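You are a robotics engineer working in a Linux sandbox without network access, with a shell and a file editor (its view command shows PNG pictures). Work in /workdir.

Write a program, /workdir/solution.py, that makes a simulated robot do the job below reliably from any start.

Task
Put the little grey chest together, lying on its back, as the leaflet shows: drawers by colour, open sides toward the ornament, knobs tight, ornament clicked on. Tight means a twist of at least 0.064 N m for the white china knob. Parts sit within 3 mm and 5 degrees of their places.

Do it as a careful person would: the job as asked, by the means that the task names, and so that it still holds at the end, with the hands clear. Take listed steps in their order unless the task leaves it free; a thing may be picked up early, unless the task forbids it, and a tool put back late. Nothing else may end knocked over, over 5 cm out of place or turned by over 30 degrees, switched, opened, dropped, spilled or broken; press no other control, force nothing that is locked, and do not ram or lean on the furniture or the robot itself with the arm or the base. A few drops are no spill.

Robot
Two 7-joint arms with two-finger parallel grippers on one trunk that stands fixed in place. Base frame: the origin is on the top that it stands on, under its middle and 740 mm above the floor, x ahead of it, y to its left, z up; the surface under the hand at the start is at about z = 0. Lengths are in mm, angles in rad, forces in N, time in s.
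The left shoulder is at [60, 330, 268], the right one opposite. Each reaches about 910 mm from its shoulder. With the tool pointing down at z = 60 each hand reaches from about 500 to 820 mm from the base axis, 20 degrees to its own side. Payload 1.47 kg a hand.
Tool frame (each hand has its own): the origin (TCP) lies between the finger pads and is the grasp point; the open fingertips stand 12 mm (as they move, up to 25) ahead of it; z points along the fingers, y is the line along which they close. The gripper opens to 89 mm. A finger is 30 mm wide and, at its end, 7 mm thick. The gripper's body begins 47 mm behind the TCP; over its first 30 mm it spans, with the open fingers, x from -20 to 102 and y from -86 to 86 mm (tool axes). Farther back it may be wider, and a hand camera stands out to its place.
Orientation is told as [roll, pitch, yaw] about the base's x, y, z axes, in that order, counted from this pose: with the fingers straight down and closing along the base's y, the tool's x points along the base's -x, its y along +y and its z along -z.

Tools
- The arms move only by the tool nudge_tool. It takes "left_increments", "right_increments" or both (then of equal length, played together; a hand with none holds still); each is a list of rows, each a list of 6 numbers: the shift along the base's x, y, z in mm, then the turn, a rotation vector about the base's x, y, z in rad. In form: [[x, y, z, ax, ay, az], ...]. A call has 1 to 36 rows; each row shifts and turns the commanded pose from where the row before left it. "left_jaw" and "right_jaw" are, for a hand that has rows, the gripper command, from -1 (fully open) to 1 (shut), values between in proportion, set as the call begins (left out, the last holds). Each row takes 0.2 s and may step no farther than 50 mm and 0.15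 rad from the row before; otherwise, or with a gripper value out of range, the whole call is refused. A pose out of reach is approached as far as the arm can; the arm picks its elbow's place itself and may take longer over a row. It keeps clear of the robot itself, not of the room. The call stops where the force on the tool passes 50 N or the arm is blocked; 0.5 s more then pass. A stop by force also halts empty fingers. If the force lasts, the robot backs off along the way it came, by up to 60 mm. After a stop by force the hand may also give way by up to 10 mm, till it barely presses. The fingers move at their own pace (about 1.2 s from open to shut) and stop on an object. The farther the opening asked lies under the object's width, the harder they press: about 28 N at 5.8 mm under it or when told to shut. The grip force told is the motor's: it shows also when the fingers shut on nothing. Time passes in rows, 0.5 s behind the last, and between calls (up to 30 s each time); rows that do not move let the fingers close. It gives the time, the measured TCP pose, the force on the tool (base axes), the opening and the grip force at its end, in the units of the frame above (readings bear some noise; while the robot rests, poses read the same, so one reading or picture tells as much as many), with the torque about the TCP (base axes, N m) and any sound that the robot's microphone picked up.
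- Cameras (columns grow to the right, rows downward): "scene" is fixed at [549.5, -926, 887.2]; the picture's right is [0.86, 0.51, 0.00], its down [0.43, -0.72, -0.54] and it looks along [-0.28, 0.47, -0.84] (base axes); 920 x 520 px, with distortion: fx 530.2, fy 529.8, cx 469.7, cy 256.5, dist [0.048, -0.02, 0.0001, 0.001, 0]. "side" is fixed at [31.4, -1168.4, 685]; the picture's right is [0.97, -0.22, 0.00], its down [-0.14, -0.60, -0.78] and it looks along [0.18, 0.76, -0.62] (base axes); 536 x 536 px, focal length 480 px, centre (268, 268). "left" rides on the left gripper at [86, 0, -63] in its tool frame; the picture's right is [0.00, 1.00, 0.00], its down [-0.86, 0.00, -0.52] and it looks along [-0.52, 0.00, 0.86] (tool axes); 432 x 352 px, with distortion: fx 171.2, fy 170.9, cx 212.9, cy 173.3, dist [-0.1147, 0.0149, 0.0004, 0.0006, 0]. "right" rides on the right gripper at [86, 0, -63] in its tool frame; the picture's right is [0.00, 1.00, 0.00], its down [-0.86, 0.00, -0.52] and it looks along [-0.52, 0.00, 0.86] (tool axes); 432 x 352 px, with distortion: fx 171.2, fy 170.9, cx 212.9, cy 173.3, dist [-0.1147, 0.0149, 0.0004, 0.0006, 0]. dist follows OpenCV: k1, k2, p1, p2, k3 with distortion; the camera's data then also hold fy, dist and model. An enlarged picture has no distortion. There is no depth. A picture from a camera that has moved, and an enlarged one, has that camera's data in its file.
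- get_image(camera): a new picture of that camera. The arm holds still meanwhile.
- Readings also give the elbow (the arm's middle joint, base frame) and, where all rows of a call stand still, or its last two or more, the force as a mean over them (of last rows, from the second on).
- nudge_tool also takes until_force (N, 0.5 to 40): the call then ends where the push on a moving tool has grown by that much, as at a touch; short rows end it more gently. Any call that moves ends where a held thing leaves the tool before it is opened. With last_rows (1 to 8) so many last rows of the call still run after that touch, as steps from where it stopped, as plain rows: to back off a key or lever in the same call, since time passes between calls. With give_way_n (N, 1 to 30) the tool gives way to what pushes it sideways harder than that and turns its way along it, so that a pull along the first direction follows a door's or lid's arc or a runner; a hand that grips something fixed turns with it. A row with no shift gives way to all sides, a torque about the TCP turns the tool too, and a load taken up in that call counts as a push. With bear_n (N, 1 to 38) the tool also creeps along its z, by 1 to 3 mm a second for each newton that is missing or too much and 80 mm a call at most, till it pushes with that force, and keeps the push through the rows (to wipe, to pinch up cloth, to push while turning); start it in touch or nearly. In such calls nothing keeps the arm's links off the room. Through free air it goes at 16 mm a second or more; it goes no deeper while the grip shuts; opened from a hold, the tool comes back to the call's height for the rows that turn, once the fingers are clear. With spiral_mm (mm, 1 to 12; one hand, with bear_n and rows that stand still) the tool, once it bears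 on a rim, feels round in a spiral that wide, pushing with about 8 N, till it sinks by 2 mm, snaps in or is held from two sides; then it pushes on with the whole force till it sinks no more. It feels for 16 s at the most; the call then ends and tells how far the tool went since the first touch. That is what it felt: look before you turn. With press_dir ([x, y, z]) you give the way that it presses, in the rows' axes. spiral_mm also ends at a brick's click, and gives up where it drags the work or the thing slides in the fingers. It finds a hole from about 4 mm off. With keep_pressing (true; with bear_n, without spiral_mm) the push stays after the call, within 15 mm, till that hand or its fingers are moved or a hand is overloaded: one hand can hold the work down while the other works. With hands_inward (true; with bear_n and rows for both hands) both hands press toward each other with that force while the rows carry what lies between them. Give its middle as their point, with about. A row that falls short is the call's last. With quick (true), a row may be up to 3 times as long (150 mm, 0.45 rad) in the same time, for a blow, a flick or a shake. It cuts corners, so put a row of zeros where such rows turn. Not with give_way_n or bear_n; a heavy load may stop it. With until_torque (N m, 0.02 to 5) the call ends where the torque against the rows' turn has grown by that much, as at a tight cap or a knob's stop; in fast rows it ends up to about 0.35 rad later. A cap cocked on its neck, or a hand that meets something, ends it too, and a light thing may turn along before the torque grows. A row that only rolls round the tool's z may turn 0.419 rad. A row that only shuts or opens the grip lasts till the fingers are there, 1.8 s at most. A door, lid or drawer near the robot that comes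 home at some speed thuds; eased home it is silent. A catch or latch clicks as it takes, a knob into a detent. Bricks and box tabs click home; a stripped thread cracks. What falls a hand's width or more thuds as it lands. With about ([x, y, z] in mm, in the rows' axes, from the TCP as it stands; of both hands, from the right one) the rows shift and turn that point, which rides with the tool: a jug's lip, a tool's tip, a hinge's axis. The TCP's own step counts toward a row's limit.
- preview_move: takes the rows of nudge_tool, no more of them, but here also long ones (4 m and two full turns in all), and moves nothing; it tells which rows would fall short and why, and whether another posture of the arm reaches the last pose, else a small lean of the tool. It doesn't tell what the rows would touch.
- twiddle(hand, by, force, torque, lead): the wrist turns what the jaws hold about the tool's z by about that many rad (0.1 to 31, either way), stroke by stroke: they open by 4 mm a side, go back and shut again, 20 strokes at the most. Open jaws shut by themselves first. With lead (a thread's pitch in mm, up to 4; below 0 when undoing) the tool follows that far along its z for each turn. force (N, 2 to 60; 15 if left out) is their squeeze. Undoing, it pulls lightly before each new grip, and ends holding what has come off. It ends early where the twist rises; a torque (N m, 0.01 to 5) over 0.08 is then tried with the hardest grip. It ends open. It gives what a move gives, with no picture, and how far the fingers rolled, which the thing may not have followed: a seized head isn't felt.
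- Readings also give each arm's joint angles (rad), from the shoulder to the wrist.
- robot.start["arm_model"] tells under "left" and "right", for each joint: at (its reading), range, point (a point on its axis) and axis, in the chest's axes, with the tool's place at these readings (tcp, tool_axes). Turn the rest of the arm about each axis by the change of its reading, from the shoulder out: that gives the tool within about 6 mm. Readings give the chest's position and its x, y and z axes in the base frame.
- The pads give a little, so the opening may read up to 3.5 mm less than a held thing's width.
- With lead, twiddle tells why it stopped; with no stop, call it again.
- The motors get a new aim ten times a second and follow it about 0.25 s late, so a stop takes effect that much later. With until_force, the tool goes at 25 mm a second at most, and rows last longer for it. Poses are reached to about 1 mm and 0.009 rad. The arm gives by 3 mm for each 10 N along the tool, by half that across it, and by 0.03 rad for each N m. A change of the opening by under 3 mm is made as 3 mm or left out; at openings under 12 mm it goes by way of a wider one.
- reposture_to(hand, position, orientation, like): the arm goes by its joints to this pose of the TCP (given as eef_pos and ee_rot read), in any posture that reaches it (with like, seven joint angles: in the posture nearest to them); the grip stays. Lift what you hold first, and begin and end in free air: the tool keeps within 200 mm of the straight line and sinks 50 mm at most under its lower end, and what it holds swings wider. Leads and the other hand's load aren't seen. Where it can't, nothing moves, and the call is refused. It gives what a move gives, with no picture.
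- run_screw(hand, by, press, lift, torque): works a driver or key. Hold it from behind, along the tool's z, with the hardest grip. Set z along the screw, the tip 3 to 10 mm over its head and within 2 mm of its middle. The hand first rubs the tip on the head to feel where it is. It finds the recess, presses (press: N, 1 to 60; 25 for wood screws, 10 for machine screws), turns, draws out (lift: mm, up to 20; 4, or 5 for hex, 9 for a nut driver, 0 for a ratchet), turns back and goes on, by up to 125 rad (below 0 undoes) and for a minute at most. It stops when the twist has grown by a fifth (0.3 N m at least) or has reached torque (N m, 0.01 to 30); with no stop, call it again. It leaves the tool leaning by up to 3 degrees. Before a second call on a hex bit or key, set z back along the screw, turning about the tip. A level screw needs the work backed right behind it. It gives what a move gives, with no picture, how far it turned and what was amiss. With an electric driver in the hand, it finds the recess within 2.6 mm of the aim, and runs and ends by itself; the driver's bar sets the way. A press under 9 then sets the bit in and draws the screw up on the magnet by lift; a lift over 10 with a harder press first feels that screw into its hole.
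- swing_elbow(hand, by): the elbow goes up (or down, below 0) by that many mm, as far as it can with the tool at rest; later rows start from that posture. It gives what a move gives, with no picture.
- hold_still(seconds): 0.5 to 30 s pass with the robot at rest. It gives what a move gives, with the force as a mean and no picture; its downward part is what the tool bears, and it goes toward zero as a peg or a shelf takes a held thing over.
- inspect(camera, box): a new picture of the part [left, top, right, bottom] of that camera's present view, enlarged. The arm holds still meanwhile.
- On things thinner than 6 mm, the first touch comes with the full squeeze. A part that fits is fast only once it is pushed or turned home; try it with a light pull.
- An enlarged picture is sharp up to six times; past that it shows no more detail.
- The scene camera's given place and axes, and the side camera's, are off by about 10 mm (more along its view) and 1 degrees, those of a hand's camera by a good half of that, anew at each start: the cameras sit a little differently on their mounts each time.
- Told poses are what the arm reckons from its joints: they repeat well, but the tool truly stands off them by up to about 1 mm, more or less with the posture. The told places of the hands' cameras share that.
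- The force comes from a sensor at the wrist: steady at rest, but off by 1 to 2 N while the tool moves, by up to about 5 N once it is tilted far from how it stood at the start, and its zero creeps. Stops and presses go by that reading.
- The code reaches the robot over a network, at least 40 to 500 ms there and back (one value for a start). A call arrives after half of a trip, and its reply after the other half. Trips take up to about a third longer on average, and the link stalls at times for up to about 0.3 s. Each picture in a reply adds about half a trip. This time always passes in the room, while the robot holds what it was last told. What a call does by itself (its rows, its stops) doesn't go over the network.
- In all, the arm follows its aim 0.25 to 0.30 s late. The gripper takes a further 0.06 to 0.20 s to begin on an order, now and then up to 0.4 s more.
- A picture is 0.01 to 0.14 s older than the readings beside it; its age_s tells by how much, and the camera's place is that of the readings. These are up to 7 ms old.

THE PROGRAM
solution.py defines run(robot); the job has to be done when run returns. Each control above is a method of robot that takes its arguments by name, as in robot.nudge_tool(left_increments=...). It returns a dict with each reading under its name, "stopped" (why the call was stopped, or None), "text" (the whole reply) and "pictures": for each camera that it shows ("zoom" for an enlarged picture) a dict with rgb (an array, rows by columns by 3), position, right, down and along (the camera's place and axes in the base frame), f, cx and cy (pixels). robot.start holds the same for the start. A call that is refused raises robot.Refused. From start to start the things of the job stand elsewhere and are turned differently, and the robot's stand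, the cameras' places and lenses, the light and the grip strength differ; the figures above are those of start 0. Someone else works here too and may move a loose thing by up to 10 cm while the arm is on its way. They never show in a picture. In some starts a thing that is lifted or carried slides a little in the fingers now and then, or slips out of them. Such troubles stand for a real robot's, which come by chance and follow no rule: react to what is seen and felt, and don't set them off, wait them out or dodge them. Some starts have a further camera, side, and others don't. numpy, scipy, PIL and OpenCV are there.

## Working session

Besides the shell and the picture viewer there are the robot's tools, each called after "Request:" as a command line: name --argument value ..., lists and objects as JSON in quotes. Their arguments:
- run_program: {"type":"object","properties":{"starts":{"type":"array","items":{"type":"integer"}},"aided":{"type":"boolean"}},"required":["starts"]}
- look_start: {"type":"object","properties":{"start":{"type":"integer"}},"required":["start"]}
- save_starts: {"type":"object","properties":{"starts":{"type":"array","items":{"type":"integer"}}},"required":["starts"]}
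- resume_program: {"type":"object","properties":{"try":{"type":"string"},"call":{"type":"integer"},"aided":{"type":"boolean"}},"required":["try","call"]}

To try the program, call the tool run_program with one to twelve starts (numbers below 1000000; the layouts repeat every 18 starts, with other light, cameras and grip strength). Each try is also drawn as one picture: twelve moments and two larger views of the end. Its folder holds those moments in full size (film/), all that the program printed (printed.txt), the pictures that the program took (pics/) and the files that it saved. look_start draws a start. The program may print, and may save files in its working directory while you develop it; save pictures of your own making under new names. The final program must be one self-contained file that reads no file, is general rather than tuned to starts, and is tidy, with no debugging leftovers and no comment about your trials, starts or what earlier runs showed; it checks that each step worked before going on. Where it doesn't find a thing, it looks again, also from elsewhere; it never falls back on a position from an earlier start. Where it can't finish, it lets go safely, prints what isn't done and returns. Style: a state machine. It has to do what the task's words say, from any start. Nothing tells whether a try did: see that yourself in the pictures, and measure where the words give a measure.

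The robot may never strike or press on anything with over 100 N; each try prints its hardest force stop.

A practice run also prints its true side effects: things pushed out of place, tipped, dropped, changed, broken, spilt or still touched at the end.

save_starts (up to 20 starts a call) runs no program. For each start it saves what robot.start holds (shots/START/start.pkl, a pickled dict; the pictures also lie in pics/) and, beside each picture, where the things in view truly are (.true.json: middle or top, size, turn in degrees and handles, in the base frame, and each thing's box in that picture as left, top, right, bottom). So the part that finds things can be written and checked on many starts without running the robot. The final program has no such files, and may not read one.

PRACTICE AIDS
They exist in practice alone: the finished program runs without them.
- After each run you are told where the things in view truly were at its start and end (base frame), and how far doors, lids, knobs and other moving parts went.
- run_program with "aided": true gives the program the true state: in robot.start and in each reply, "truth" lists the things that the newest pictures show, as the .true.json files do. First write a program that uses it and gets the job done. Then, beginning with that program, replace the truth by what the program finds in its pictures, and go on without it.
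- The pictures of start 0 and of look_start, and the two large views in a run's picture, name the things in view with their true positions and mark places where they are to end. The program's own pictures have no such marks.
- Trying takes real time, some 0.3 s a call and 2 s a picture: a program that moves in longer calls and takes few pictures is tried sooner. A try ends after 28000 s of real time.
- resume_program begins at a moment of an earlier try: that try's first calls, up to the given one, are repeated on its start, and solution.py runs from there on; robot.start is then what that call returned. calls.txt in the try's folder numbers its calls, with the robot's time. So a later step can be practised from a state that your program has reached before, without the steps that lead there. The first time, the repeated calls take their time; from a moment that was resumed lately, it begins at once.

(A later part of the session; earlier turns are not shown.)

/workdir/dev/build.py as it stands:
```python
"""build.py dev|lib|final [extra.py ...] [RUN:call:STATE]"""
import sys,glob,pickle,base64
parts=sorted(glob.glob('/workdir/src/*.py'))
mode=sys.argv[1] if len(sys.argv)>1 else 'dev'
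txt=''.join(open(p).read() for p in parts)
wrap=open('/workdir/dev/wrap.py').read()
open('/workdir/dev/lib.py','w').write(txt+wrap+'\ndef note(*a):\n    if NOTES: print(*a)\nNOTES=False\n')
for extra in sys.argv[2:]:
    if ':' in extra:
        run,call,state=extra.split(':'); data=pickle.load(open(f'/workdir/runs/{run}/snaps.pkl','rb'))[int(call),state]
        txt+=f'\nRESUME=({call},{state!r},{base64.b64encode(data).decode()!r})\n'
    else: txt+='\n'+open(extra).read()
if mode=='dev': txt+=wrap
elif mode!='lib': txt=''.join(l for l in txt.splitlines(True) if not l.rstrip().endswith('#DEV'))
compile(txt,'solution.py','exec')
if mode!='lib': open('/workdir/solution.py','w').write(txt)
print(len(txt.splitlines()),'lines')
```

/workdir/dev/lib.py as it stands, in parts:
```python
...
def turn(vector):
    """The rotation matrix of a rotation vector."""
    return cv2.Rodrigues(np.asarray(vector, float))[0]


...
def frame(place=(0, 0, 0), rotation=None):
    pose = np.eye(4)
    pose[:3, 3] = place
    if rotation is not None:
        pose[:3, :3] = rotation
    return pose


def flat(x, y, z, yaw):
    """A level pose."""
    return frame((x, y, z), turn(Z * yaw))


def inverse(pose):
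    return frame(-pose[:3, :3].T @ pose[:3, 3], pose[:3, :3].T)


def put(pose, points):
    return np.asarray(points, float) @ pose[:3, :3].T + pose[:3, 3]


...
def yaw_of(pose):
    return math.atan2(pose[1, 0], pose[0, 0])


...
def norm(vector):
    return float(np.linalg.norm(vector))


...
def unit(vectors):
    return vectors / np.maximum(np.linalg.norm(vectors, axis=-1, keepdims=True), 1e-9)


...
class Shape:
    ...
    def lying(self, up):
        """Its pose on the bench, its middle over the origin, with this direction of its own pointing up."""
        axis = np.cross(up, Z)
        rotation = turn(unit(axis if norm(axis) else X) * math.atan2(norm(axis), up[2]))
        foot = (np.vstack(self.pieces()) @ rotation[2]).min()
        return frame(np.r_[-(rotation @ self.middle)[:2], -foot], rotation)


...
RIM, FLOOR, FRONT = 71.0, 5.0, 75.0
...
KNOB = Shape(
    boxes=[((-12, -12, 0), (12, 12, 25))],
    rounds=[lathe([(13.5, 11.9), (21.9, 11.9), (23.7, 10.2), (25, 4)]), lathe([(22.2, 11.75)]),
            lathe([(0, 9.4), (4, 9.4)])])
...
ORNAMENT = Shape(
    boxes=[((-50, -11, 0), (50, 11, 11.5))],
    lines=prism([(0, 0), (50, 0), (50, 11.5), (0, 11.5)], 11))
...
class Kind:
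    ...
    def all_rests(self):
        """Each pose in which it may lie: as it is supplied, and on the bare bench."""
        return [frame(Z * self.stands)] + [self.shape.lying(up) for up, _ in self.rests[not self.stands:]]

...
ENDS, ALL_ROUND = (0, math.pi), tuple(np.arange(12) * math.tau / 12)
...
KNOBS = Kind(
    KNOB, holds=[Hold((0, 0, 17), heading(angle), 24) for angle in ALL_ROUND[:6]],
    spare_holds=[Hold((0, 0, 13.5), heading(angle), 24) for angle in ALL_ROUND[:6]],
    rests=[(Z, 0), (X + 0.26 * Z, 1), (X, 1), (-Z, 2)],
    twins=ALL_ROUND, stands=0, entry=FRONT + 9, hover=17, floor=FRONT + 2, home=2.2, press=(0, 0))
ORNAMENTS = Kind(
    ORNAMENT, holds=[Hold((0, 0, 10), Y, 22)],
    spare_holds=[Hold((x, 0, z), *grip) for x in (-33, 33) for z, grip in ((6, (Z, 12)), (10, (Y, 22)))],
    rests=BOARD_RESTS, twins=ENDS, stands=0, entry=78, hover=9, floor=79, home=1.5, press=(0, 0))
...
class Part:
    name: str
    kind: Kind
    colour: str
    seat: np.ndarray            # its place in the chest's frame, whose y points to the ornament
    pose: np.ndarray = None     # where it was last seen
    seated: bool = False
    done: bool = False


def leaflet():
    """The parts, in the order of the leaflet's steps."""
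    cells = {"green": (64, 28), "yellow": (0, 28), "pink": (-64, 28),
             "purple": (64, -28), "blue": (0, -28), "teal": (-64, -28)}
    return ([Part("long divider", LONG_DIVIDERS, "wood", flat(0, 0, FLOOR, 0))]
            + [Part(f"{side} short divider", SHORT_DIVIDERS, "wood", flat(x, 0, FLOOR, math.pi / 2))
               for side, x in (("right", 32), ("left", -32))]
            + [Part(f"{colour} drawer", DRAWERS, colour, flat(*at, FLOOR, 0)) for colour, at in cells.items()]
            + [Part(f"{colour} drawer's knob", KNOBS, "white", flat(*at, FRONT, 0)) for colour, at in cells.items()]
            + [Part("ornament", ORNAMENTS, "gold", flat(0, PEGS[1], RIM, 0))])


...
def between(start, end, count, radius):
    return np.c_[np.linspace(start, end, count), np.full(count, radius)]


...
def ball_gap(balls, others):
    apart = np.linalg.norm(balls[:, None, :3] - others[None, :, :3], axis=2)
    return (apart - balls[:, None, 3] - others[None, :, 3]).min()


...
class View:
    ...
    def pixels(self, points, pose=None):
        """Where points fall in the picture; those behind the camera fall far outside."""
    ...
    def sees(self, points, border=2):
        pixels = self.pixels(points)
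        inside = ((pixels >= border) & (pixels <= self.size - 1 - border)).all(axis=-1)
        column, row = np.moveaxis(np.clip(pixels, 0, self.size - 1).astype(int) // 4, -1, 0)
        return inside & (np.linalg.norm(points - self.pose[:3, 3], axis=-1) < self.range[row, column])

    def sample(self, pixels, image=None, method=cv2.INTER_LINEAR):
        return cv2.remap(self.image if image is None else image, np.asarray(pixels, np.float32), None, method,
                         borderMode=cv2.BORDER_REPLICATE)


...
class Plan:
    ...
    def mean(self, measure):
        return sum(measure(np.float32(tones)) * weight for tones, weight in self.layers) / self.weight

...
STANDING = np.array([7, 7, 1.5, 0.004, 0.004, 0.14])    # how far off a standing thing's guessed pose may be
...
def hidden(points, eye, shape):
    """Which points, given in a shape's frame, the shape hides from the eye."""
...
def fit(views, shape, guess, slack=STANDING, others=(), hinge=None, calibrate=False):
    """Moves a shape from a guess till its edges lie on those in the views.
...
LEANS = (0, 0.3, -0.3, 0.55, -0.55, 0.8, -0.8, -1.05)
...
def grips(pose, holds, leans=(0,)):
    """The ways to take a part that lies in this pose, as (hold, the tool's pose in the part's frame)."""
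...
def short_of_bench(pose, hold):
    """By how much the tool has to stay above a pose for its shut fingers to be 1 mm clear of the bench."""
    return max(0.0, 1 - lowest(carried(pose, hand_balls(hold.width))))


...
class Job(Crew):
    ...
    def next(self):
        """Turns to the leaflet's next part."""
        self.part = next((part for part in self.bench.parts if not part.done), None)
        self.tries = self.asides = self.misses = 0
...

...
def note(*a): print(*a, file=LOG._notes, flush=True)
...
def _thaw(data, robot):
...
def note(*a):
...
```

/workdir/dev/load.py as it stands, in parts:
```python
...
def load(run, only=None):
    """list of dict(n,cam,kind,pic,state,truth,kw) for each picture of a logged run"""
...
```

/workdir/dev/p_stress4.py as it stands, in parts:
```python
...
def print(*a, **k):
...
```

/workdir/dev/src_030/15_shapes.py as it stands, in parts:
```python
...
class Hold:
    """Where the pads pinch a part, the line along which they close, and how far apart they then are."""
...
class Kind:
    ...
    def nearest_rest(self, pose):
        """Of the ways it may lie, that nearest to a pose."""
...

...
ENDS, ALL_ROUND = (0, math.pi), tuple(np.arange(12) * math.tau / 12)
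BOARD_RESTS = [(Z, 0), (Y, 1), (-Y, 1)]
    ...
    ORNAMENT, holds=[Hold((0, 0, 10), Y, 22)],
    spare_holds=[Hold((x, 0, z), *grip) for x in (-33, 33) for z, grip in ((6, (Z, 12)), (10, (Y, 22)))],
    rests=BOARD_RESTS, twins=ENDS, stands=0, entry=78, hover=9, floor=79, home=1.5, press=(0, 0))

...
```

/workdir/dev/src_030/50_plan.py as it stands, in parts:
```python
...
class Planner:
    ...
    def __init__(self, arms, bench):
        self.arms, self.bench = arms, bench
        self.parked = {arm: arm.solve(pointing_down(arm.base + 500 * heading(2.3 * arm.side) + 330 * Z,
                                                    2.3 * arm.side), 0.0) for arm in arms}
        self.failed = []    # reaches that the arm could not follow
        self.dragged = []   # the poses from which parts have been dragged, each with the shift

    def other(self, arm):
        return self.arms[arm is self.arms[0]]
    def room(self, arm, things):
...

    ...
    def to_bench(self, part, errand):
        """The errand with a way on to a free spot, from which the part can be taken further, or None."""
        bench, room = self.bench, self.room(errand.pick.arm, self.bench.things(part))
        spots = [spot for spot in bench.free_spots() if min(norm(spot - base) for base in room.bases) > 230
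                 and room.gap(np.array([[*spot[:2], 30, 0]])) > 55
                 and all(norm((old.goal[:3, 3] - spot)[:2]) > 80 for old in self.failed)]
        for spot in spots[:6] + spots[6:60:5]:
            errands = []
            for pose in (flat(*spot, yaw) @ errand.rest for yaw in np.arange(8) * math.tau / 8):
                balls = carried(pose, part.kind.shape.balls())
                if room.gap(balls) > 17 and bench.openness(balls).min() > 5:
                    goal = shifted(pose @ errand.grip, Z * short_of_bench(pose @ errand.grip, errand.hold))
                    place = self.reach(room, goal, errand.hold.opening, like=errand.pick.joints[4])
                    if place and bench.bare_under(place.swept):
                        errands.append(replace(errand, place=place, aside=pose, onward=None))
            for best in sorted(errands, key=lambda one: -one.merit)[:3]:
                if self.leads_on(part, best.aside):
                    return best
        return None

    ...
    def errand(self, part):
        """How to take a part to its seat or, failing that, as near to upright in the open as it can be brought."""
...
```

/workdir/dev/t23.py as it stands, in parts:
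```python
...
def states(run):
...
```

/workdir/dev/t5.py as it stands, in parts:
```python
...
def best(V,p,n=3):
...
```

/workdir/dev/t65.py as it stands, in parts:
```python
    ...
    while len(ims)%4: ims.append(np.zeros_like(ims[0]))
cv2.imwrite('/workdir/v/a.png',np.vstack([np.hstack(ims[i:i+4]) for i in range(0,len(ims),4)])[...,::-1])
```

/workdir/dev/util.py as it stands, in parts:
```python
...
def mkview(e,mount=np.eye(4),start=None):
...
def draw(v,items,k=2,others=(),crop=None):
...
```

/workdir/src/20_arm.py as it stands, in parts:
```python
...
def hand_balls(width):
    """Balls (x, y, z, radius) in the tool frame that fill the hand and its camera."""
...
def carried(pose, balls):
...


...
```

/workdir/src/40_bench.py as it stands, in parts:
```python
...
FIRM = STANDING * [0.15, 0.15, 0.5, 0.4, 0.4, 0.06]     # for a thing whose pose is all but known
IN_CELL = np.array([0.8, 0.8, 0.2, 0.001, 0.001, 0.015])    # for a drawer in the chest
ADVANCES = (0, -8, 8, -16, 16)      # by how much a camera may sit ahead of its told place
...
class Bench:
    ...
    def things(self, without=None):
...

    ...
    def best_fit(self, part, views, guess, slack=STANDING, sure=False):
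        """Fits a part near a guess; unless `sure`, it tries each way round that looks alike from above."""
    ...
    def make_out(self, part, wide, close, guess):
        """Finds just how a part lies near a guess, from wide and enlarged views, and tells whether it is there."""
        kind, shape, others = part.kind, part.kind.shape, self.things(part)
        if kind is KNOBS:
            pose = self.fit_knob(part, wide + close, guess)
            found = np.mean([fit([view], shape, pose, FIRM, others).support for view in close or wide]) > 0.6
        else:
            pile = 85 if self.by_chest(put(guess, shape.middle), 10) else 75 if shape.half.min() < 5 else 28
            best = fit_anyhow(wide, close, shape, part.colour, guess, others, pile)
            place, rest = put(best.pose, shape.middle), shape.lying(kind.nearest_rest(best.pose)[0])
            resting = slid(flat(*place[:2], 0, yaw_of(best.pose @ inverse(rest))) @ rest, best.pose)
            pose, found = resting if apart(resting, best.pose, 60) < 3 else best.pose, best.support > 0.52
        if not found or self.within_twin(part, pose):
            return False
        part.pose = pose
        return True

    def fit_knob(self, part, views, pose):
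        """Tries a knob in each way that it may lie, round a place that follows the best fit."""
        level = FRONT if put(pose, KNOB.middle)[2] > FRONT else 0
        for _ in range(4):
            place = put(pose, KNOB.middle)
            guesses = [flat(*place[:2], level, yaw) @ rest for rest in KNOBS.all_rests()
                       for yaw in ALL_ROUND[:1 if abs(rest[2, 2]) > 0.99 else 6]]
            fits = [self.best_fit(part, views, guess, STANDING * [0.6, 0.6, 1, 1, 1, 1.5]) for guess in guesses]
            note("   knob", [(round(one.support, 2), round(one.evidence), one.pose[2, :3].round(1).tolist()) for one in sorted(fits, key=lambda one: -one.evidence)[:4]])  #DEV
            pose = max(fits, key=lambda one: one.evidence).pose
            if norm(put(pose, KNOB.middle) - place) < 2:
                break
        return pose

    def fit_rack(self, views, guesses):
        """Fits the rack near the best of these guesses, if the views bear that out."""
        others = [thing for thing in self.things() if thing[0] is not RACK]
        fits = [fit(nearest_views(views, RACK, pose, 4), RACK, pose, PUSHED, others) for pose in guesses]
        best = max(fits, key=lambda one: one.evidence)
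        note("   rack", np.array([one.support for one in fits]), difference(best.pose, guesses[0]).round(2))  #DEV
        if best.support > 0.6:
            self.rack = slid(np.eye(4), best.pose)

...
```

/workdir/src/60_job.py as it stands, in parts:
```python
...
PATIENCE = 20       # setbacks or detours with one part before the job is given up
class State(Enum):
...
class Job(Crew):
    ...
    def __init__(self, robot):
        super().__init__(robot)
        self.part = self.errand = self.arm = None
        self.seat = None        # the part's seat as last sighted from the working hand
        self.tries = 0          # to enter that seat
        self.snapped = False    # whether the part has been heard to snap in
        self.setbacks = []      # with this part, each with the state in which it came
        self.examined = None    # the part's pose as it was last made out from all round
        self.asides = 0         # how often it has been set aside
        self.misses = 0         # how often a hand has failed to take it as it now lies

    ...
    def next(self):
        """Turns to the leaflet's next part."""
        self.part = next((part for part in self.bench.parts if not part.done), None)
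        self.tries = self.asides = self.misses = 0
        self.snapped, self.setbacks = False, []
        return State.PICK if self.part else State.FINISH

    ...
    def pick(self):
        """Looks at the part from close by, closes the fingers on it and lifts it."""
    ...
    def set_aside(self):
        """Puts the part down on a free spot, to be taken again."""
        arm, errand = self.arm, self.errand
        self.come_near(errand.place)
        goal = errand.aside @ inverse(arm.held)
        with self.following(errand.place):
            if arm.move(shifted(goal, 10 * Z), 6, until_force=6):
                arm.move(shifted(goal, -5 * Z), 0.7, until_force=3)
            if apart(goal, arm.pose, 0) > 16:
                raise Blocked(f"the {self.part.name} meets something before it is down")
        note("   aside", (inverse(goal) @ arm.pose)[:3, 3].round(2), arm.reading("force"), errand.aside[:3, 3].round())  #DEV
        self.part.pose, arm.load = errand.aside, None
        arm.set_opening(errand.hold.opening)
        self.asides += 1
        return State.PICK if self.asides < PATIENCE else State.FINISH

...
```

```bash
cd /workdir; cat > dev/exam.py <<'E'
from util import *
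from t23 import states
import re,sys,time
def exams(run,word,most=4):
    """(name, job, wide, zoom, place, old line) for each examination of a part with this word in its name."""
    txt=open(f'/workdir/runs/{run}/notes.txt').read(); blocks=re.split(r'\n(?=\[\d+s n)',txt); done=[]
    for (st,name,p1,p2,J,es),b in zip(states(run),blocks):
        if st!='FIND_PART' or word not in name or (word=='drawer' and 'knob' in name): continue
        ms=list(re.finditer(r'examined (\w+) (\d+) (\d+) \[([^\]]*)\] (.*)',b))
        if not ms or done.count(name)>=most or (ms[-1][1]=='False' and name in done): continue
        done.append(name); es=es(); zs=[i for i,e in enumerate(es) if e['kind']=='zoom']; k=0
        for m in ms:
            job=J(); job['part'].pose=None; nz=int(m[3]); mine=zs[k:k+nz]; k+=nz
            if not mine: continue
            g=np.array(m[4].split(),float); mount={a.name:a.mount for a in job['arms']}
            first=[e for e in es[:zs[0]-1]][:2]
            W=[mkview(e,mount[e['cam']]) for e in first+[es[i-1] for i in mine] if e['kind']!='zoom']
            yield name,job,[v for v in W if v.sees(g[None])[0]],[mkview(es[i],mount[es[i]['cam']]) for i in mine],g,m
E
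cat > dev/t67.py <<'E'
from exam import *
np.set_printoptions(suppress=True,linewidth=220,precision=2)
for run in sys.argv[2:]:
    for name,J,W,Zm,g,m in exams(run,sys.argv[1]):
        part,B=J['part'],J['bench']; t0=time.time(); lib.NOTES=False
        ok=B.make_out(part,W,Zm,frame(g)@frame(-part.kind.shape.middle))
        sup=np.mean([fit([v],part.kind.shape,part.pose,FIRM,B.things(part)).support for v in Zm]) if ok else 0
        print(run,name[:8],g,'was',m[1],m[5],'| now',ok,ok and (put(part.pose,part.kind.shape.middle).round(1),part.pose[2,:3].round(2)),round(sup,2),round(time.time()-t0),flush=True)
E
python - <<'E'
from dev.ed import *
between('40_bench.py','    def fit_knob(','    def fit_rack(','''    def fit_knob(self, part, views, pose):
        """Tries a knob in each way that it may lie, round a place that follows the best fit."""
        raised, others = put(pose, KNOB.middle)[2] > RIM, self.things(part)
        for _ in range(4):
            place = put(pose, KNOB.middle)
            guesses = [flat(*place[:2], raised * (RIM + FRONT) / 2, yaw) @ rest for rest in KNOBS.all_rests()
                       for yaw in ALL_ROUND[:1 if abs(rest[2, 2]) > 0.99 else 12 if raised else 6]]
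            fits = [fit(views, KNOB, guess, ASKEW, others) if raised else self.best_fit(part, views, guess, ROLLED)
                    for guess in guesses]
            note("   knob", [(round(one.support, 2), round(one.evidence), one.pose[2, :3].round(1).tolist()) for one in sorted(fits, key=lambda one: -one.evidence)[:4]])  #DEV
            pose = max(fits, key=lambda one: one.evidence).pose
            if norm(put(pose, KNOB.middle) - place) < 2:
                break
        return fit(views, KNOB, pose, ASKEW / 2, others).pose if raised else pose

''')
sub('40_bench.py','''IN_CELL = ''','''ROLLED = STANDING * [0.6, 0.6, 1, 1, 1, 1.5]            # for a fallen knob on the bench
ASKEW = np.array([4, 4, 3, 0.12, 0.12, 0.2])            # for one that lies on the chest
IN_CELL = ''')
E
cd dev; python build.py lib; (python t67.py knob 034_start1 034_start2 034_start4 034_start8 > /tmp/o1.txt 2>&1 & python t67.py knob 034_start10 034_start16 034_start15 > /tmp/o2.txt 2>&1; wait); cat /tmp/o1.txt /tmp/o2.txt
```

```text
2260 lines
034_start1 blue dra [347. 165.  87.] was False False False | now False False 0 5
034_start1 blue dra [574.  20.  12.] was False False False | now False False 0 14
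034_start1 blue dra [513. 191.  12.] was False False False | now False False 0 20
034_start1 blue dra [506. 303.  12.] was False False False | now False False 0 17
034_start1 blue dra [515.  76.  12.] was False False False | now False False 0 10
034_start1 blue dra [513.  35.  12.] was False False False | now False False 0 19
034_start2 green dr [132.  84.  12.] was True [132.6  84.3  12.5] [0. 0. 1.] | now True (array([132.7,  84.3,  12.5]), array([0., 0., 1.])) 0.91 6
034_start2 yellow d [330. 171.  87.] was True [329.4 171.5  86.9] [1. 0. 0.] | now True (array([335.8, 180.1,  88.3]), array([ 1.  , -0.05, -0.03])) 0.82 20
034_start2 yellow d [312.  50.  12.] was True [310.7  49.5  12.5] [ 0.  0. -1.] | now True (array([310.8,  49.3,  12.5]), array([ 0.,  0., -1.])) 0.76 5
034_start2 yellow d [196. -95.  12.] was True [194.7 -95.8  12.2] [0.97 0.   0.25] | now True (array([194.7, -95.8,  12.2]), array([0.97, 0.  , 0.25])) 0.88 5
034_start2 pink dra [242. 217.  88.] was False False False | now False False 0 15
034_start2 pink dra [-31. 331.  12.] was False False False | now False False 0 15
034_start2 pink dra [514. 218.  12.] was False False False | now False False 0 11
034_start2 pink dra [514. 357.  12.] was False False False | now False False 0 11
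034_start2 pink dra [525.  55.  12.] was False False False | now False False 0 9
034_start4 yellow d [ 324. -201.   88.] was True [ 324.2 -200.4   87.5] [0. 0. 1.] | now True (array([ 324.2, -200.3,   88.3]), array([0.01, 0.01, 1.  ])) 0.94 5
034_start8 green dr [ 216. -326.   88.] was False False False | now False False 0 4
034_start8 green dr [ 515. -337.   12.] was False False False | now False False 0 3
034_start8 green dr [ 299. -459.   12.] was True [ 299.9 -455.7   11.9] [1. 0. 0.] | now True (array([ 299.7, -455.5,   11.9]), array([1., 0., 0.])) 0.76 6
034_start8 green dr [ 283. -472.   12.] was True [ 282.9 -472.4   12.5] [ 0.  0. -1.] | now True (array([ 283. , -472.5,   12.5]), array([ 0.,  0., -1.])) 0.82 3
034_start10 yellow d [381.  94.  88.] was False False False | now True (array([381. ,  94. ,  86.2]), array([ 0.15, -0.01, -0.99])) 0.79 5
034_start10 yellow d [491. 147.  12.] was False False False | now False False 0 11
034_start10 yellow d [482.  10.  12.] was False False False | now False False 0 6
034_start10 yellow d [487. 100.  12.] was False False False | now False False 0 6
034_start10 yellow d [-31. 329.  12.] was False False False | now False False 0 16
034_start10 yellow d [266. 496.  12.] was False False False | now False False 0 6
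034_start10 yellow d [383.  96.  87.] was True [380.8  94.5  87.5] [ 0.  0. -1.] | now True (array([380.9,  94.4,  86.5]), array([ 0.12, -0.04, -0.99])) 0.72 11
034_start16 yellow d [ 335. -303.   88.] was True [ 341.  -302.1   87.2] [0.97 0.   0.25] | now True (array([ 341. , -302.6,   86.8]), array([0.96, 0.  , 0.26])) 0.85 10
034_start16 purple d [ 334. -300.   88.] was True [ 334.4 -300.2   87.5] [0. 0. 1.] | now True (array([ 334.5, -300. ,   88.2]), array([0.01, 0.01, 1.  ])) 0.98 5
034_start16 blue dra [ 319. -242.   88.] was True [ 319.5 -242.5   87.5] [0. 0. 1.] | now True (array([ 319.6, -242.4,   88.3]), array([0.01, 0.01, 1.  ])) 0.95 5
034_start15 green dr [ 472. -212.   12.] was False False False | now False False 0 21
034_start15 green dr [ 467. -238.   12.] was False False False | now False False 0 21
034_start15 green dr [-37. 324.  12.] was False False False | now False False 0 14
034_start15 green dr [501. -72.  12.] was False False False | now False False 0 15
034_start15 green dr [509.  76.  12.] was False False False | now False False 0 10
034_start15 green dr [ 477. -277.   12.] was False False False | now False False 0 5
034_start15 green dr [-54.  26.  12.] was True [-34.5  13.7  11.9] [1. 0. 0.] | now False False 0 3
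034_start15 green dr [21. 94. 12.] was True [15.7 94.6 12.2] [0.97 0.   0.25] | now True (array([15.7, 94.6, 12.2]), array([0.97, 0.  , 0.25])) 0.85 6
034_start15 blue dra [ 349. -152.   12.] was True [ 348.1 -151.5   12.5] [ 0.  0. -1.] | now True (array([ 348.1, -151.5,   12.5]), array([ 0.,  0., -1.])) 0.9 4
034_start15 blue dra [155. 114.  12.] was True [161.  110.   12.5] [ 0.  0. -1.] | now True (array([160.9, 110.1,  12.5]), array([ 0.,  0., -1.])) 0.88 9
```

```bash
cd /workdir/dev; cat > t68.py <<'E'
from exam import *
np.set_printoptions(suppress=True,linewidth=220,precision=2)
ims=[]
for run,nm,true in (('034_start1','blue',(346,166,85)),('034_start2','pink',(252,223,85))):
    for name,J,W,Zm,g,m in exams(run,nm+" drawer's knob"):
        part,B=J['part'],J['bench']; others=B.things(part); res=[]
        for up in (X,X+.26*Z,X+.55*Z,X-.25*Z):
            for yaw in ALL_ROUND:
                P=flat(*true[:2],73,yaw)@KNOB.lying(up); f=fit(W+Zm,KNOB,P,ASKEW,others); res.append((f.evidence,f.support,up,yaw,f.pose))
        res.sort(key=lambda r:-r[0])
        for e,s,up,yaw,P in res[:5]: print(round(e),round(s,2),up,round(yaw,2),put(P,KNOB.middle),P[:3,2])
        P=res[0][4]
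        for k in range(3): f=fit(W+Zm,KNOB,P,ASKEW/2,others); P=f.pose; print('  ',round(f.support,2),put(P,KNOB.middle),P[:3,2],[round(fit([v],KNOB,P,FIRM,others).support,2) for v in Zm])
        ims+=[cv2.resize(draw(v,[(KNOB,P)],2,others,True),(380,310)) for v in Zm[:4]]
        break
cv2.imwrite('/workdir/v/a.png',np.vstack([np.hstack(ims[i:i+4]) for i in range(0,len(ims),4)])[...,::-1])
E
python t68.py
```

```text
85 0.63 [1.   0.   0.55] 0.0 [346.27 165.84  85.27] [-0.84 -0.12  0.53]
52 0.56 [1.   0.   0.55] 0.52 [345.98 166.4   85.72] [-0.85 -0.18  0.5 ]
15 0.48 [1.   0.   0.26] 0.0 [345.93 165.64  86.05] [-0.97 -0.03  0.25]
12 0.48 [1. 0. 0.] 0.0 [345.61 165.35  83.55] [-1.   -0.04  0.04]
4 0.46 [ 1.    0.   -0.25] 3.67 [339.6  163.38  86.5 ] [ 0.94  0.24 -0.24]
   0.62 [346.31 166.14  85.07] [-0.83 -0.16  0.54] [0.7, 0.69, 0.93, 0.89]
   0.63 [346.32 166.15  85.06] [-0.83 -0.16  0.54] [0.69, 0.66, 0.93, 0.85]
   0.64 [346.31 166.16  85.07] [-0.83 -0.16  0.54] [0.68, 0.66, 0.94, 0.88]
90 0.63 [1.   0.   0.55] 0.0 [251.86 224.    85.63] [-0.85 -0.03  0.52]
30 0.51 [1.   0.   0.55] 5.76 [252.   221.69  86.57] [-0.86  0.18  0.48]
9 0.47 [1. 0. 0.] 0.0 [251.79 222.63  83.98] [-0.98 -0.18  0.06]
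6 0.46 [1.   0.   0.26] 0.0 [251.66 222.38  84.69] [-0.98  0.    0.19]
1 0.45 [1.   0.   0.55] 0.52 [251.57 224.52  86.95] [-0.84 -0.29  0.46]
   0.63 [251.84 223.96  85.66] [-0.85 -0.02  0.52] [0.7, 0.67, 0.91, 0.94]
   0.63 [251.84 223.96  85.66] [-0.85 -0.02  0.52] [0.69, 0.65, 0.9, 0.94]
   0.63 [251.84 223.96  85.67] [-0.85 -0.02  0.52] [0.69, 0.67, 0.9, 0.94]
```

View /workdir/v/a.png

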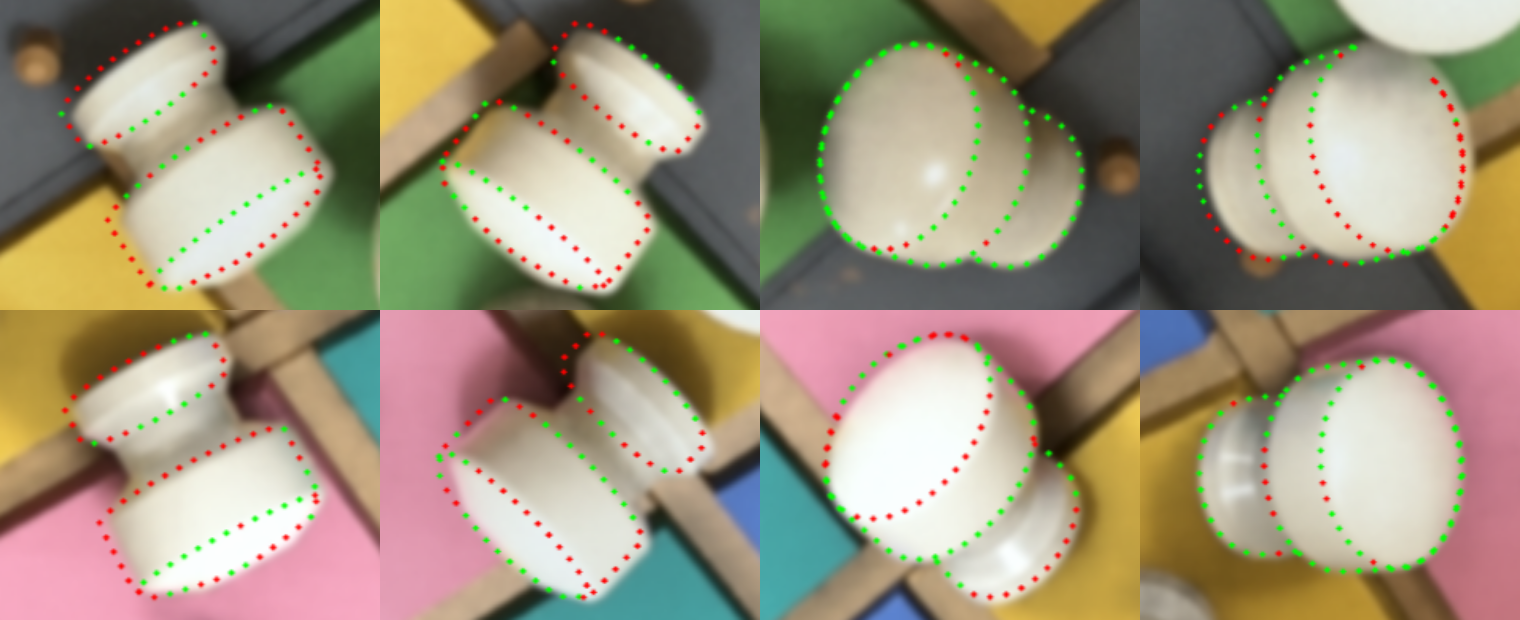

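```bash
cd /workdir; python - <<'E'
from dev.ed import *
sub('40_bench.py','''        for _ in range(4):
            place = put(pose, KNOB.middle)
            guesses = [flat(*place[:2], raised * (RIM + FRONT) / 2, yaw) @ rest for rest in KNOBS.all_rests()
''','''        rests = KNOBS.all_rests() + [KNOB.lying(X + slope * Z) for slope in (0.6, -0.3) if raised]
        for _ in range(4):
            place = put(pose, KNOB.middle)
            guesses = [flat(*place[:2], raised * (RIM + FRONT) / 2, yaw) @ rest for rest in rests
''')
E
cd dev; python build.py lib; cat > t69.py <<'E'
"""Texture of the ornament's broad faces."""
from exam import *
import glob
np.set_printoptions(suppress=True,linewidth=220,precision=3)
def patch(view,pose,z,others):
    grid=np.stack(np.meshgrid(np.arange(-24,24.1,.5),np.arange(-7,7.1,.5),[z]),axis=-1)[:,:,0]
    P=put(pose,grid); eye=view.pose[:3,3]; facing=unit(put(inverse(pose),eye)-[0,0,z])[2]*(1 if z else -1)
    ok=view.sees(P.reshape(-1,3))
    for s,p in others: ok&=~hidden(put(inverse(p),P.reshape(-1,3)),put(inverse(p),eye),s)
    im=view.sample(view.pixels(P))
    return facing,ok.reshape(grid.shape[:2]),im
out=[]
def add(tag,Zm,pose,others):
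    for v in Zm:
        for z in (0,11.5):
            f,ok,im=patch(v,pose,z,others)
            if f>.2 and ok.mean()>.3: out.append((tag,z,f,ok,im))
for run in sorted(glob.glob('/workdir/runs/034_*')+glob.glob('/workdir/runs/028_*')):
    run=run.split('/')[-1]
    for name,J,W,Zm,g,m in exams(run,'ornament',3):
        part,B=J['part'],J['bench']
        if m[1]=='True':
            rest=[r for r in ORNAMENTS.all_rests()][0]
            if B.make_out(part,W,Zm,frame(g)@frame(-ORNAMENT.middle)): add(run[1:3]+run[9:],Zm,part.pose,B.things(part)); print(run,g,part.pose[2,:3],flush=True)
pickle.dump(out,open('/tmp/faces.pkl','wb'))
E
time python t69.py > /tmp/o1.txt 2>&1 & cd /workdir/dev; cat > t67b.py <<'E'
from exam import *
np.set_printoptions(suppress=True,linewidth=220,precision=2)
for run in sys.argv[1:]:
    for name,J,W,Zm,g,m in exams(run,'knob'):
        if g[2]<50: continue
        part,B=J['part'],J['bench']; t0=time.time()
        ok=B.make_out(part,W,Zm,frame(g)@frame(-part.kind.shape.middle))
        sup=np.mean([fit([v],part.kind.shape,part.pose,FIRM,B.things(part)).support for v in Zm]) if ok else 0
        print(run,name[:8],g,'was',m[1],m[5],'| now',ok,ok and (put(part.pose,part.kind.shape.middle).round(1),part.pose[2,:3].round(2)),round(sup,2),round(time.time()-t0),flush=True)
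E
python t67b.py 034_start1 034_start2 034_start4 034_start8 034_start10 034_start16; wait; cat /tmp/o1.txt
```

```text
2261 lines
034_start1 blue dra [347. 165.  87.] was False False False | now True (array([346.3, 166.1,  85.1]), array([0.84, 0.09, 0.54])) 0.8 16
034_start2 yellow d [330. 171.  87.] was True [329.4 171.5  86.9] [1. 0. 0.] | now True (array([335.8, 180.1,  88.3]), array([ 1.  , -0.05, -0.03])) 0.82 37
034_start2 pink dra [242. 217.  88.] was False False False | now True (array([251.8, 224. ,  85.6]), array([0.85, 0.06, 0.52])) 0.81 27
034_start4 yellow d [ 324. -201.   88.] was True [ 324.2 -200.4   87.5] [0. 0. 1.] | now True (array([ 324.2, -200.3,   88.3]), array([0.01, 0.01, 1.  ])) 0.94 10
034_start8 green dr [ 216. -326.   88.] was False False False | now False False 0 8
034_start10 yellow d [381.  94.  88.] was False False False | now True (array([381. ,  94. ,  86.2]), array([ 0.15, -0.01, -0.99])) 0.79 10
034_start10 yellow d [383.  96.  87.] was True [380.8  94.5  87.5] [ 0.  0. -1.] | now True (array([380.9,  94.4,  86.5]), array([ 0.12, -0.04, -0.99])) 0.72 20
034_start16 yellow d [ 335. -303.   88.] was True [ 341.  -302.1   87.2] [0.97 0.   0.25] | now True (array([ 341. , -302.6,   86.8]), array([0.96, 0.  , 0.26])) 0.85 17
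034_start16 purple d [ 334. -300.   88.] was True [ 334.4 -300.2   87.5] [0. 0. 1.] | now True (array([ 334.5, -300. ,   88.2]), array([0.01, 0.01, 1.  ])) 0.98 5
034_start16 blue dra [ 319. -242.   88.] was True [ 319.5 -242.5   87.5] [0. 0. 1.] | now True (array([ 319.6, -242.4,   88.3]), array([0.01, 0.01, 1.  ])) 0.95 5
028_start0 [ 151. -741.    6.] [0. 0. 1.]
028_start12 [ 106. -164.    6.] [0. 0. 1.]
028_start13 [ 238. -683.    6.] [ 0.012  0.026 -1.   ]
028_start3 [ 211. -189.    6.] [ 0.006 -0.053 -0.999]
028_start3 [ 237. -202.    6.] [-0.005 -0.009 -1.   ]
028_start3 [ 238. -205.    6.] [0.008 0.069 0.998]
028_start5 [ 278. -269.    6.] [0. 0. 1.]
028_start6 [  32. -703.    6.] [0. 0. 1.]
028_start7 [ 258. -329.    6.] [0. 0. 1.]
034_start16 [ 358. -252.   86.] [0.003 1.    0.005]
034_start16 [ 364. -216.   86.] [-0.013 -0.332  0.943]
034_start4 [ 367. -230.   81.] [0.001 0.037 0.999]
034_start4 [ 368. -197.   81.] [0.004 0.035 0.999]
034_start8 [ 282. -315.   81.] [-0.026 -0.258 -0.966]
034_start8 [ 281. -319.   81.] [-0.035 -0.505 -0.862]
034_start8 [ 283. -314.   81.] [-0.001  0.425  0.905]
real	2m32.626s
user	2m21.738s
sys	0m3.558s
```

```bash
cd /workdir/dev; cat > t70.py <<'E'
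import pickle,numpy as np,cv2
out=pickle.load(open('/tmp/faces.pkl','rb')); ims=[]
def tex(ok,im):
    g=np.log(im[...,:2].mean(axis=2)+3); d=abs(np.diff(g[:,::2],axis=1)); o=ok[:,::2]; o=o[:,1:]&o[:,:-1]
    return np.mean(d[o]),np.median(d[o])
for tag,z,f,ok,im in out:
    t=tex(ok,im); p=cv2.resize(np.clip(im*(0.5+.5*ok[...,None]),0,255).astype(np.uint8),None,fx=2.5,fy=2.5); p=np.vstack([p,np.zeros((22,p.shape[1],3),np.uint8)])
    cv2.putText(p,f'{tag} f{f:.1f} {t[0]:.3f} {t[1]:.3f}',(2,p.shape[0]-6),0,.5,(255,255,255),1); ims.append(p)
while len(ims)%6: ims.append(np.zeros_like(ims[0]))
cv2.imwrite('/workdir/v/a.png',np.vstack([np.hstack(ims[i:i+6]) for i in range(0,len(ims),6)])[...,::-1])
E
python t70.py
```

```text
(no output)
```

View /workdir/v/a.png

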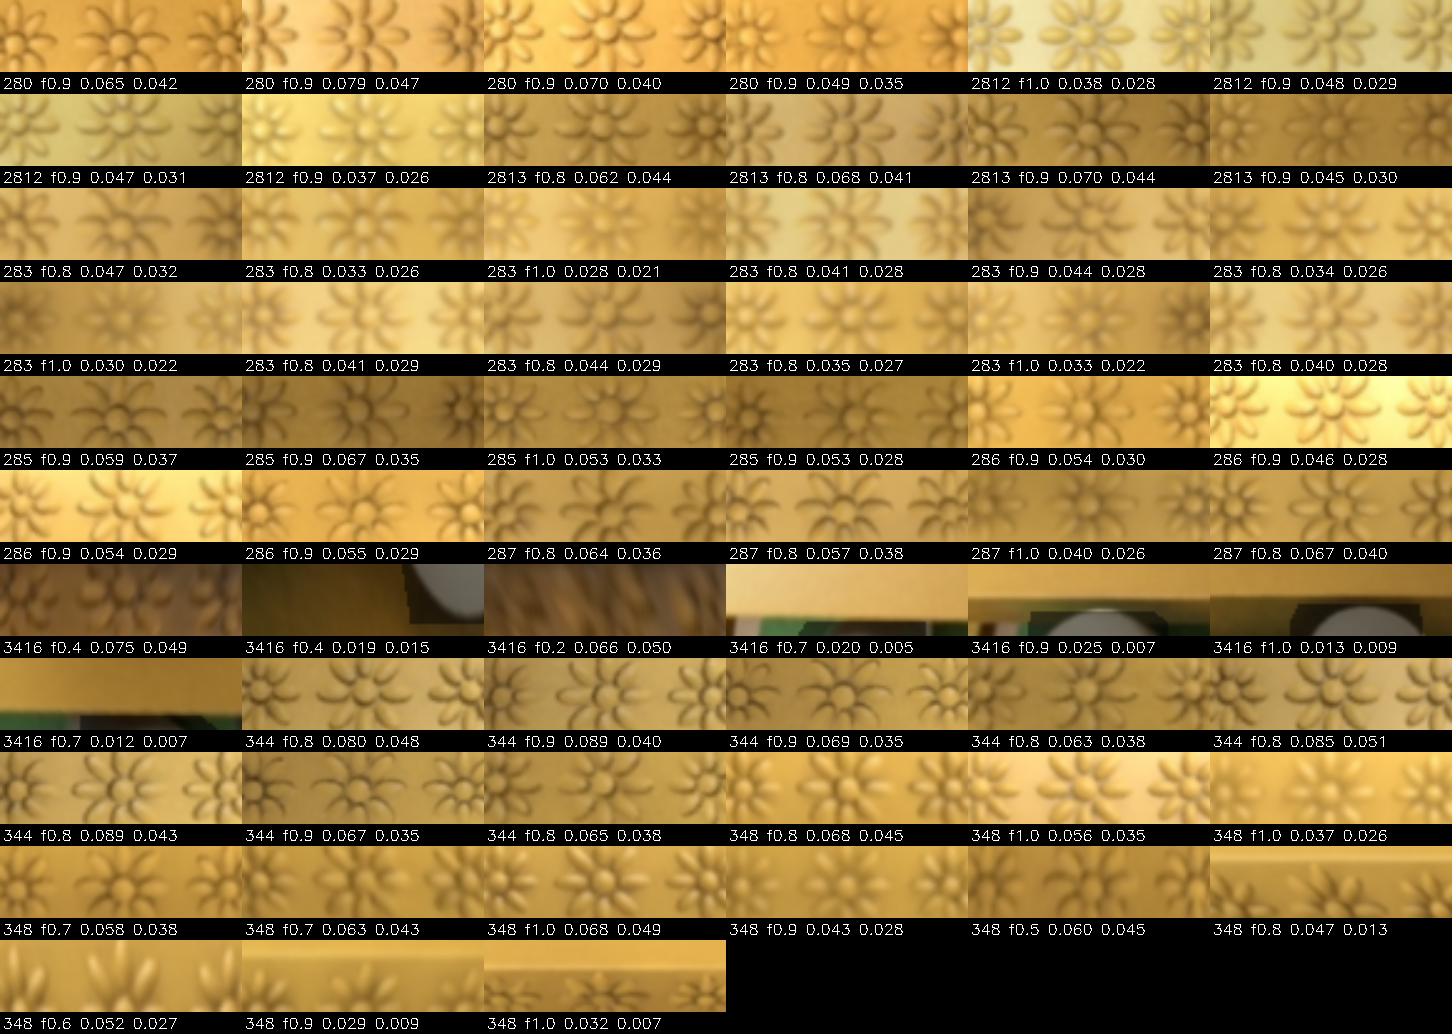

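```bash
cd /workdir/dev; cat > t71.py <<'E'
import pickle,numpy as np
from scipy import ndimage
np.set_printoptions(suppress=True,linewidth=220,precision=1)
out=pickle.load(open('/tmp/faces.pkl','rb'))
for a,b in ((1,3),(1,4),(0.7,2.5)):
  for axes in (0,1):
    r=[]
    for tag,z,f,ok,im in out:
        g=np.log(im[...,:2].sum(axis=2)+6); s=lambda k:ndimage.gaussian_filter(g,(k if axes else 1,k))
        r.append(1e3*np.median(abs(s(a)-s(b))))
    r=np.array(r); plain=[37,39,40,41,42]
    print(a,b,axes,'plain',r[plain],'carved',np.sort(np.delete(r,plain))[:10],np.median(r).round(1))
E
python t71.py
```

```text
1 3 0 plain [5.9 1.8 2.9 3.4 2.2] carved [ 2.9  4.1  8.2  8.7  8.8  9.7 11.1 11.5 11.6 11.7] 15.2
1 3 1 plain [ 9.3  7.5 45.3 38.6  8.2] carved [11.9 12.2 12.9 13.9 14.2 15.  15.6 15.8 15.8 16.4] 24.0
1 4 0 plain [8.6 2.3 4.1 5.1 3. ] carved [ 4.1  5.9 10.9 11.8 11.8 12.7 14.2 14.3 14.8 15.1] 20.1
1 4 1 plain [14.3 23.9 71.  71.6 23.7] carved [15.  15.9 16.3 17.3 18.1 18.2 18.5 19.  19.2 20.2] 28.3
0.7 2.5 0 plain [5.4 1.8 2.6 3.2 2.2] carved [ 2.9  3.6  6.8  8.   8.2  9.1 10.7 10.9 10.9 11.3] 14.0
0.7 2.5 1 plain [ 8.2  5.2 38.  26.9  6.2] carved [11.6 12.1 12.9 13.7 14.5 14.9 15.2 15.5 15.9 16. ] 24.3
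```

```bash
cd /workdir; cat >> src/37_tumbled.py <<'E'


def by_its_carving(views, pose):
    """The ornament's pose or the same turned over, whichever has the carved face where these views show relief."""
    votes = 0.1 * pose[2, 2]
    for view in views:
        facing = unit(put(inverse(pose), view.pose[:3, 3]))[2]
        level = ORNAMENT.high[2] if facing > 0 else 0
        face = put(pose, np.stack(np.meshgrid(np.arange(-24, 24, 0.5), np.arange(-7, 8), level), axis=-1)[:, :, 0])
        if view.sees(face).mean() > 0.8:
            tone = np.log(view.sample(view.pixels(face)).sum(axis=2) + 9)
            fine, coarse = (ndimage.gaussian_filter(tone, (0.5, blur)) for blur in (1, 3))
            votes += facing * math.log(np.clip(np.median(abs(fine - coarse)) / 0.006, 0.4, 2.5))
    note("   carving", round(votes, 2))  #DEV
    return pose if votes > 0 else pose @ frame(ORNAMENT.high * Z, turn(math.pi * X))
E
python - <<'E'
from dev.ed import *
sub('40_bench.py','''            place, rest = put(best.pose, shape.middle), shape.lying(kind.nearest_rest(best.pose)[0])
''','''            if kind is ORNAMENTS:
                best.pose = by_its_carving(close, best.pose)
            place, rest = put(best.pose, shape.middle), shape.lying(kind.nearest_rest(best.pose)[0])
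''')
sub('15_shapes.py','''    spare_holds=[Hold((x, 0, z), *grip) for x in (-33, 33) for z, grip in ((6, (Z, 12)), (10, (Y, 22)))],
    rests=BOARD_RESTS, twins=ENDS,''','''    spare_holds=[Hold((x, 0, z), *grip) for x in (-33, 33) for z, grip in ((6, (Z, 12)), (10, (Y, 22)), (2, (Y, 22)))],
    rests=BOARD_RESTS + [(-Z, 2)], twins=ENDS,''')
sub('50_plan.py','''        self.dragged = []   # the poses from which parts have been dragged, each with the shift
''','''        self.dragged = []   # the poses from which parts have been dragged, each with the shift
        self.laid = []      # the poses in which the present part has been set aside
''','''        bench, room = self.bench, self.room(errand.pick.arm, self.bench.things(part))
''','''        bench, room = self.bench, self.room(errand.pick.arm, self.bench.things(part))
        fruitless = [old.goal for old in self.failed] + [old for old in self.laid if old[2, :3] @ errand.rest[2, :3] > 0.9]
''','''                 and all(norm((old.goal[:3, 3] - spot)[:2]) > 80 for old in self.failed)]''','''                 and all(norm((old[:3, 3] - spot)[:2]) > 80 for old in fruitless)]''')
sub('60_job.py','''        self.asides = 0         # how often it has been set aside
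''','','''        self.tries = self.asides = self.misses = 0
        self.snapped, self.setbacks = False, []
''','''        self.tries = self.misses = 0
        self.snapped, self.setbacks, self.planner.laid = False, [], []
''','''        self.asides += 1
        return State.PICK if self.asides < PATIENCE else State.FINISH''','''        self.planner.laid.append(errand.aside)
        return State.PICK if len(self.planner.laid) < PATIENCE else State.FINISH''')
E
grep -n asides src/*; cat > dev/t72.py <<'E'
"""Chains of errands for an ornament that lies upside down or on edge, and for the knob of 034_start15."""
from util import *
import time,sys
np.set_printoptions(suppress=True,linewidth=220,precision=2)
def chain_(J,most=8):
    P,part=J['planner'],J['part']; P.laid=[]; P.failed=[]; s=''
    for _ in range(most):
        try: e=P.errand(part)
        except Setback: return s+' CRAMPED'
        s+=f' {e.pick.arm.name[0]}{round(e.pick.merit)}'
        if e.onward: s+='>hand'; e=e.onward
        if e.aside is None: return s+' seat'
        part.pose=e.aside; P.laid.append(e.aside); s+=f'>{e.aside[:2,3].round()}{e.aside[2,:3].round(1)}'
    return s+' LOOP'
if __name__=='__main__':
  snaps=pickle.load(open('/workdir/runs/034_start15/snaps.pkl','rb'))
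  if sys.argv[1]=='0': print(chain_(lib._thaw(snaps[1003,'PICK'],None)),flush=True)
  for s in list(range(83,93))[int(sys.argv[1])::2]:
    snaps=pickle.load(open(f'/workdir/runs/029_start{s}/snaps.pkl','rb'))
    for k in sorted(snaps)[::-1]:
        J=lib._thaw(snaps[k],None)
        if k[1]=='PICK': break
    for up in (-Z,Y):
        J=lib._thaw(snaps[k],None); part=J['part']; t=time.time()
        part.pose=flat(*part.pose[:2,3],0,yaw_of(part.pose))@ORNAMENT.lying(up)
        print(s,part.name,up,chain_(J),round(time.time()-t),flush=True)
E
cd dev; python build.py lib; (python t72.py 0 > /tmp/o1.txt 2>&1 & python t72.py 1 > /tmp/o2.txt 2>&1; wait); cat /tmp/o1.txt /tmp/o2.txt
```

```text
2279 lines
Still running in the background as job /tmp/bash_jobs.1000/bdedcfa07e76 (pid 2334).
```

```bash
cat /tmp/o1.txt /tmp/o2.txt
```

```text
 r28>[148. 110.][1. 0. 0.] r28>[ 328. -220.][1. 0. 0.] r18>[ 370. -550.][0. 0. 1.] r21 seat
83 ornament [-0. -0. -1.]  CRAMPED 276
83 ornament [0. 1. 0.]  l28>[250. -76.][0. 1. 0.] r24>hand seat 11
84 ornament [-0. -0. -1.]  CRAMPED 400
84 ornament [0. 1. 0.]  l28>[310. -64.][0. 1. 0.] r28>hand seat 8
```

```bash
kill -- -$(cat /tmp/bash_jobs.1000/bdedcfa07e76/pid); cd /workdir/dev; sed -n 45,62p ../src/20_arm.py; cat > t73.py <<'E'
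from util import *
np.set_printoptions(suppress=True,linewidth=220,precision=1)
pose=ORNAMENT.lying(-Z)
take=[carried(g,hand_balls(h.opening)) for h,g in grips(np.eye(4),ORNAMENTS.holds)]
for x in (33,38,42,45):
  for z in (2,5):
    row=[]
    for lean in LEANS:
        h,g=next(grips(pose,[Hold((x,0,z),Y,22)],(lean,)))
        row.append((lean,round(max(ball_gap(carried(g,hand_balls(h.opening)),t) for t in take)),round(short_of_bench(pose@g,h),1)))
    print(x,z,row)
pose=ORNAMENT.lying(Y)
print([(lean,round(max(ball_gap(carried(g,hand_balls(h.opening)),t) for t in take))) for lean in LEANS for h,g in [next(grips(pose,[Hold((33,0,6),Z,12)],(lean,)))]])
E
python t73.py
```

```text
def hand_balls(width):
    """Balls (x, y, z, radius) in the tool frame that fill the hand and its camera."""
    tip, half = fingertips_ahead(width), width / 2
    balls = [(86, 0, -69, 22), (62, 0, -98, 16), (0, 0, -78, 34), (0, 0, -115, 50), (0, 0, -170, 48)]
    for side in (-1, 1):
        for x in (-11.5, 0, 11.5):
            balls += [(x, side * (half + 3.5), tip - back, 3.5) for back in (3.5, 10)]
            balls += [(x * 0.8, side * (half + 5.5), tip - back, 5.5) for back in (19, 28)]
        balls += [(x, side * (half + 9), tip - 42, 10) for x in (-6, 6)]
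        balls += [(0, side * (half + 14), tip - 58, 17), (0, side * (half / 2 + 42), -68, 21)]
    return np.array(balls)


def carried(pose, balls):
    return np.c_[put(pose, balls[:, :3]), balls[:, 3]]


def lowest(balls):
33 2 [(0, 4, 0.0), (0.3, 6, 0.8), (-0.3, 4, 0.8), (0.55, 8, 3.1), (-0.55, 3, 3.1), (0.8, 11, 13.5), (-0.8, 2, 5.0), (-1.05, -2, 6.2)]
33 5 [(0, 3, 0.5), (0.3, 4, 3.8), (-0.3, 3, 3.8), (0.55, 7, 6.1), (-0.55, 2, 6.1), (0.8, 9, 16.5), (-0.8, -1, 8.0), (-1.05, -3, 9.2)]
38 2 [(0, 9, 0.0), (0.3, 10, 0.8), (-0.3, 9, 0.8), (0.55, 12, 3.1), (-0.55, 8, 3.1), (0.8, 15, 13.5), (-0.8, 5, 5.0), (-1.05, 1, 6.2)]
38 5 [(0, 8, 0.5), (0.3, 9, 3.8), (-0.3, 8, 3.8), (0.55, 11, 6.1), (-0.55, 7, 6.1), (0.8, 13, 16.5), (-0.8, 3, 8.0), (-1.05, -2, 9.2)]
42 2 [(0, 13, 0.0), (0.3, 14, 0.8), (-0.3, 13, 0.8), (0.55, 16, 3.1), (-0.55, 12, 3.1), (0.8, 18, 13.5), (-0.8, 8, 5.0), (-1.05, 3, 6.2)]
42 5 [(0, 12, 0.5), (0.3, 13, 3.8), (-0.3, 12, 3.8), (0.55, 14, 6.1), (-0.55, 10, 6.1), (0.8, 17, 16.5), (-0.8, 6, 8.0), (-1.05, 0, 9.2)]
45 2 [(0, 16, 0.0), (0.3, 17, 0.8), (-0.3, 15, 0.8), (0.55, 18, 3.1), (-0.55, 14, 3.1), (0.8, 21, 13.5), (-0.8, 10, 5.0), (-1.05, 5, 6.2)]
45 5 [(0, 15, 0.5), (0.3, 16, 3.8), (-0.3, 15, 3.8), (0.55, 17, 6.1), (-0.55, 12, 6.1), (0.8, 20, 16.5), (-0.8, 8, 8.0), (-1.05, 3, 9.2)]
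[(0, 4), (0.3, 10), (-0.3, -4), (0.55, 13), (-0.55, -10), (0.8, 14), (-0.8, -12), (-1.05, -19)]
```

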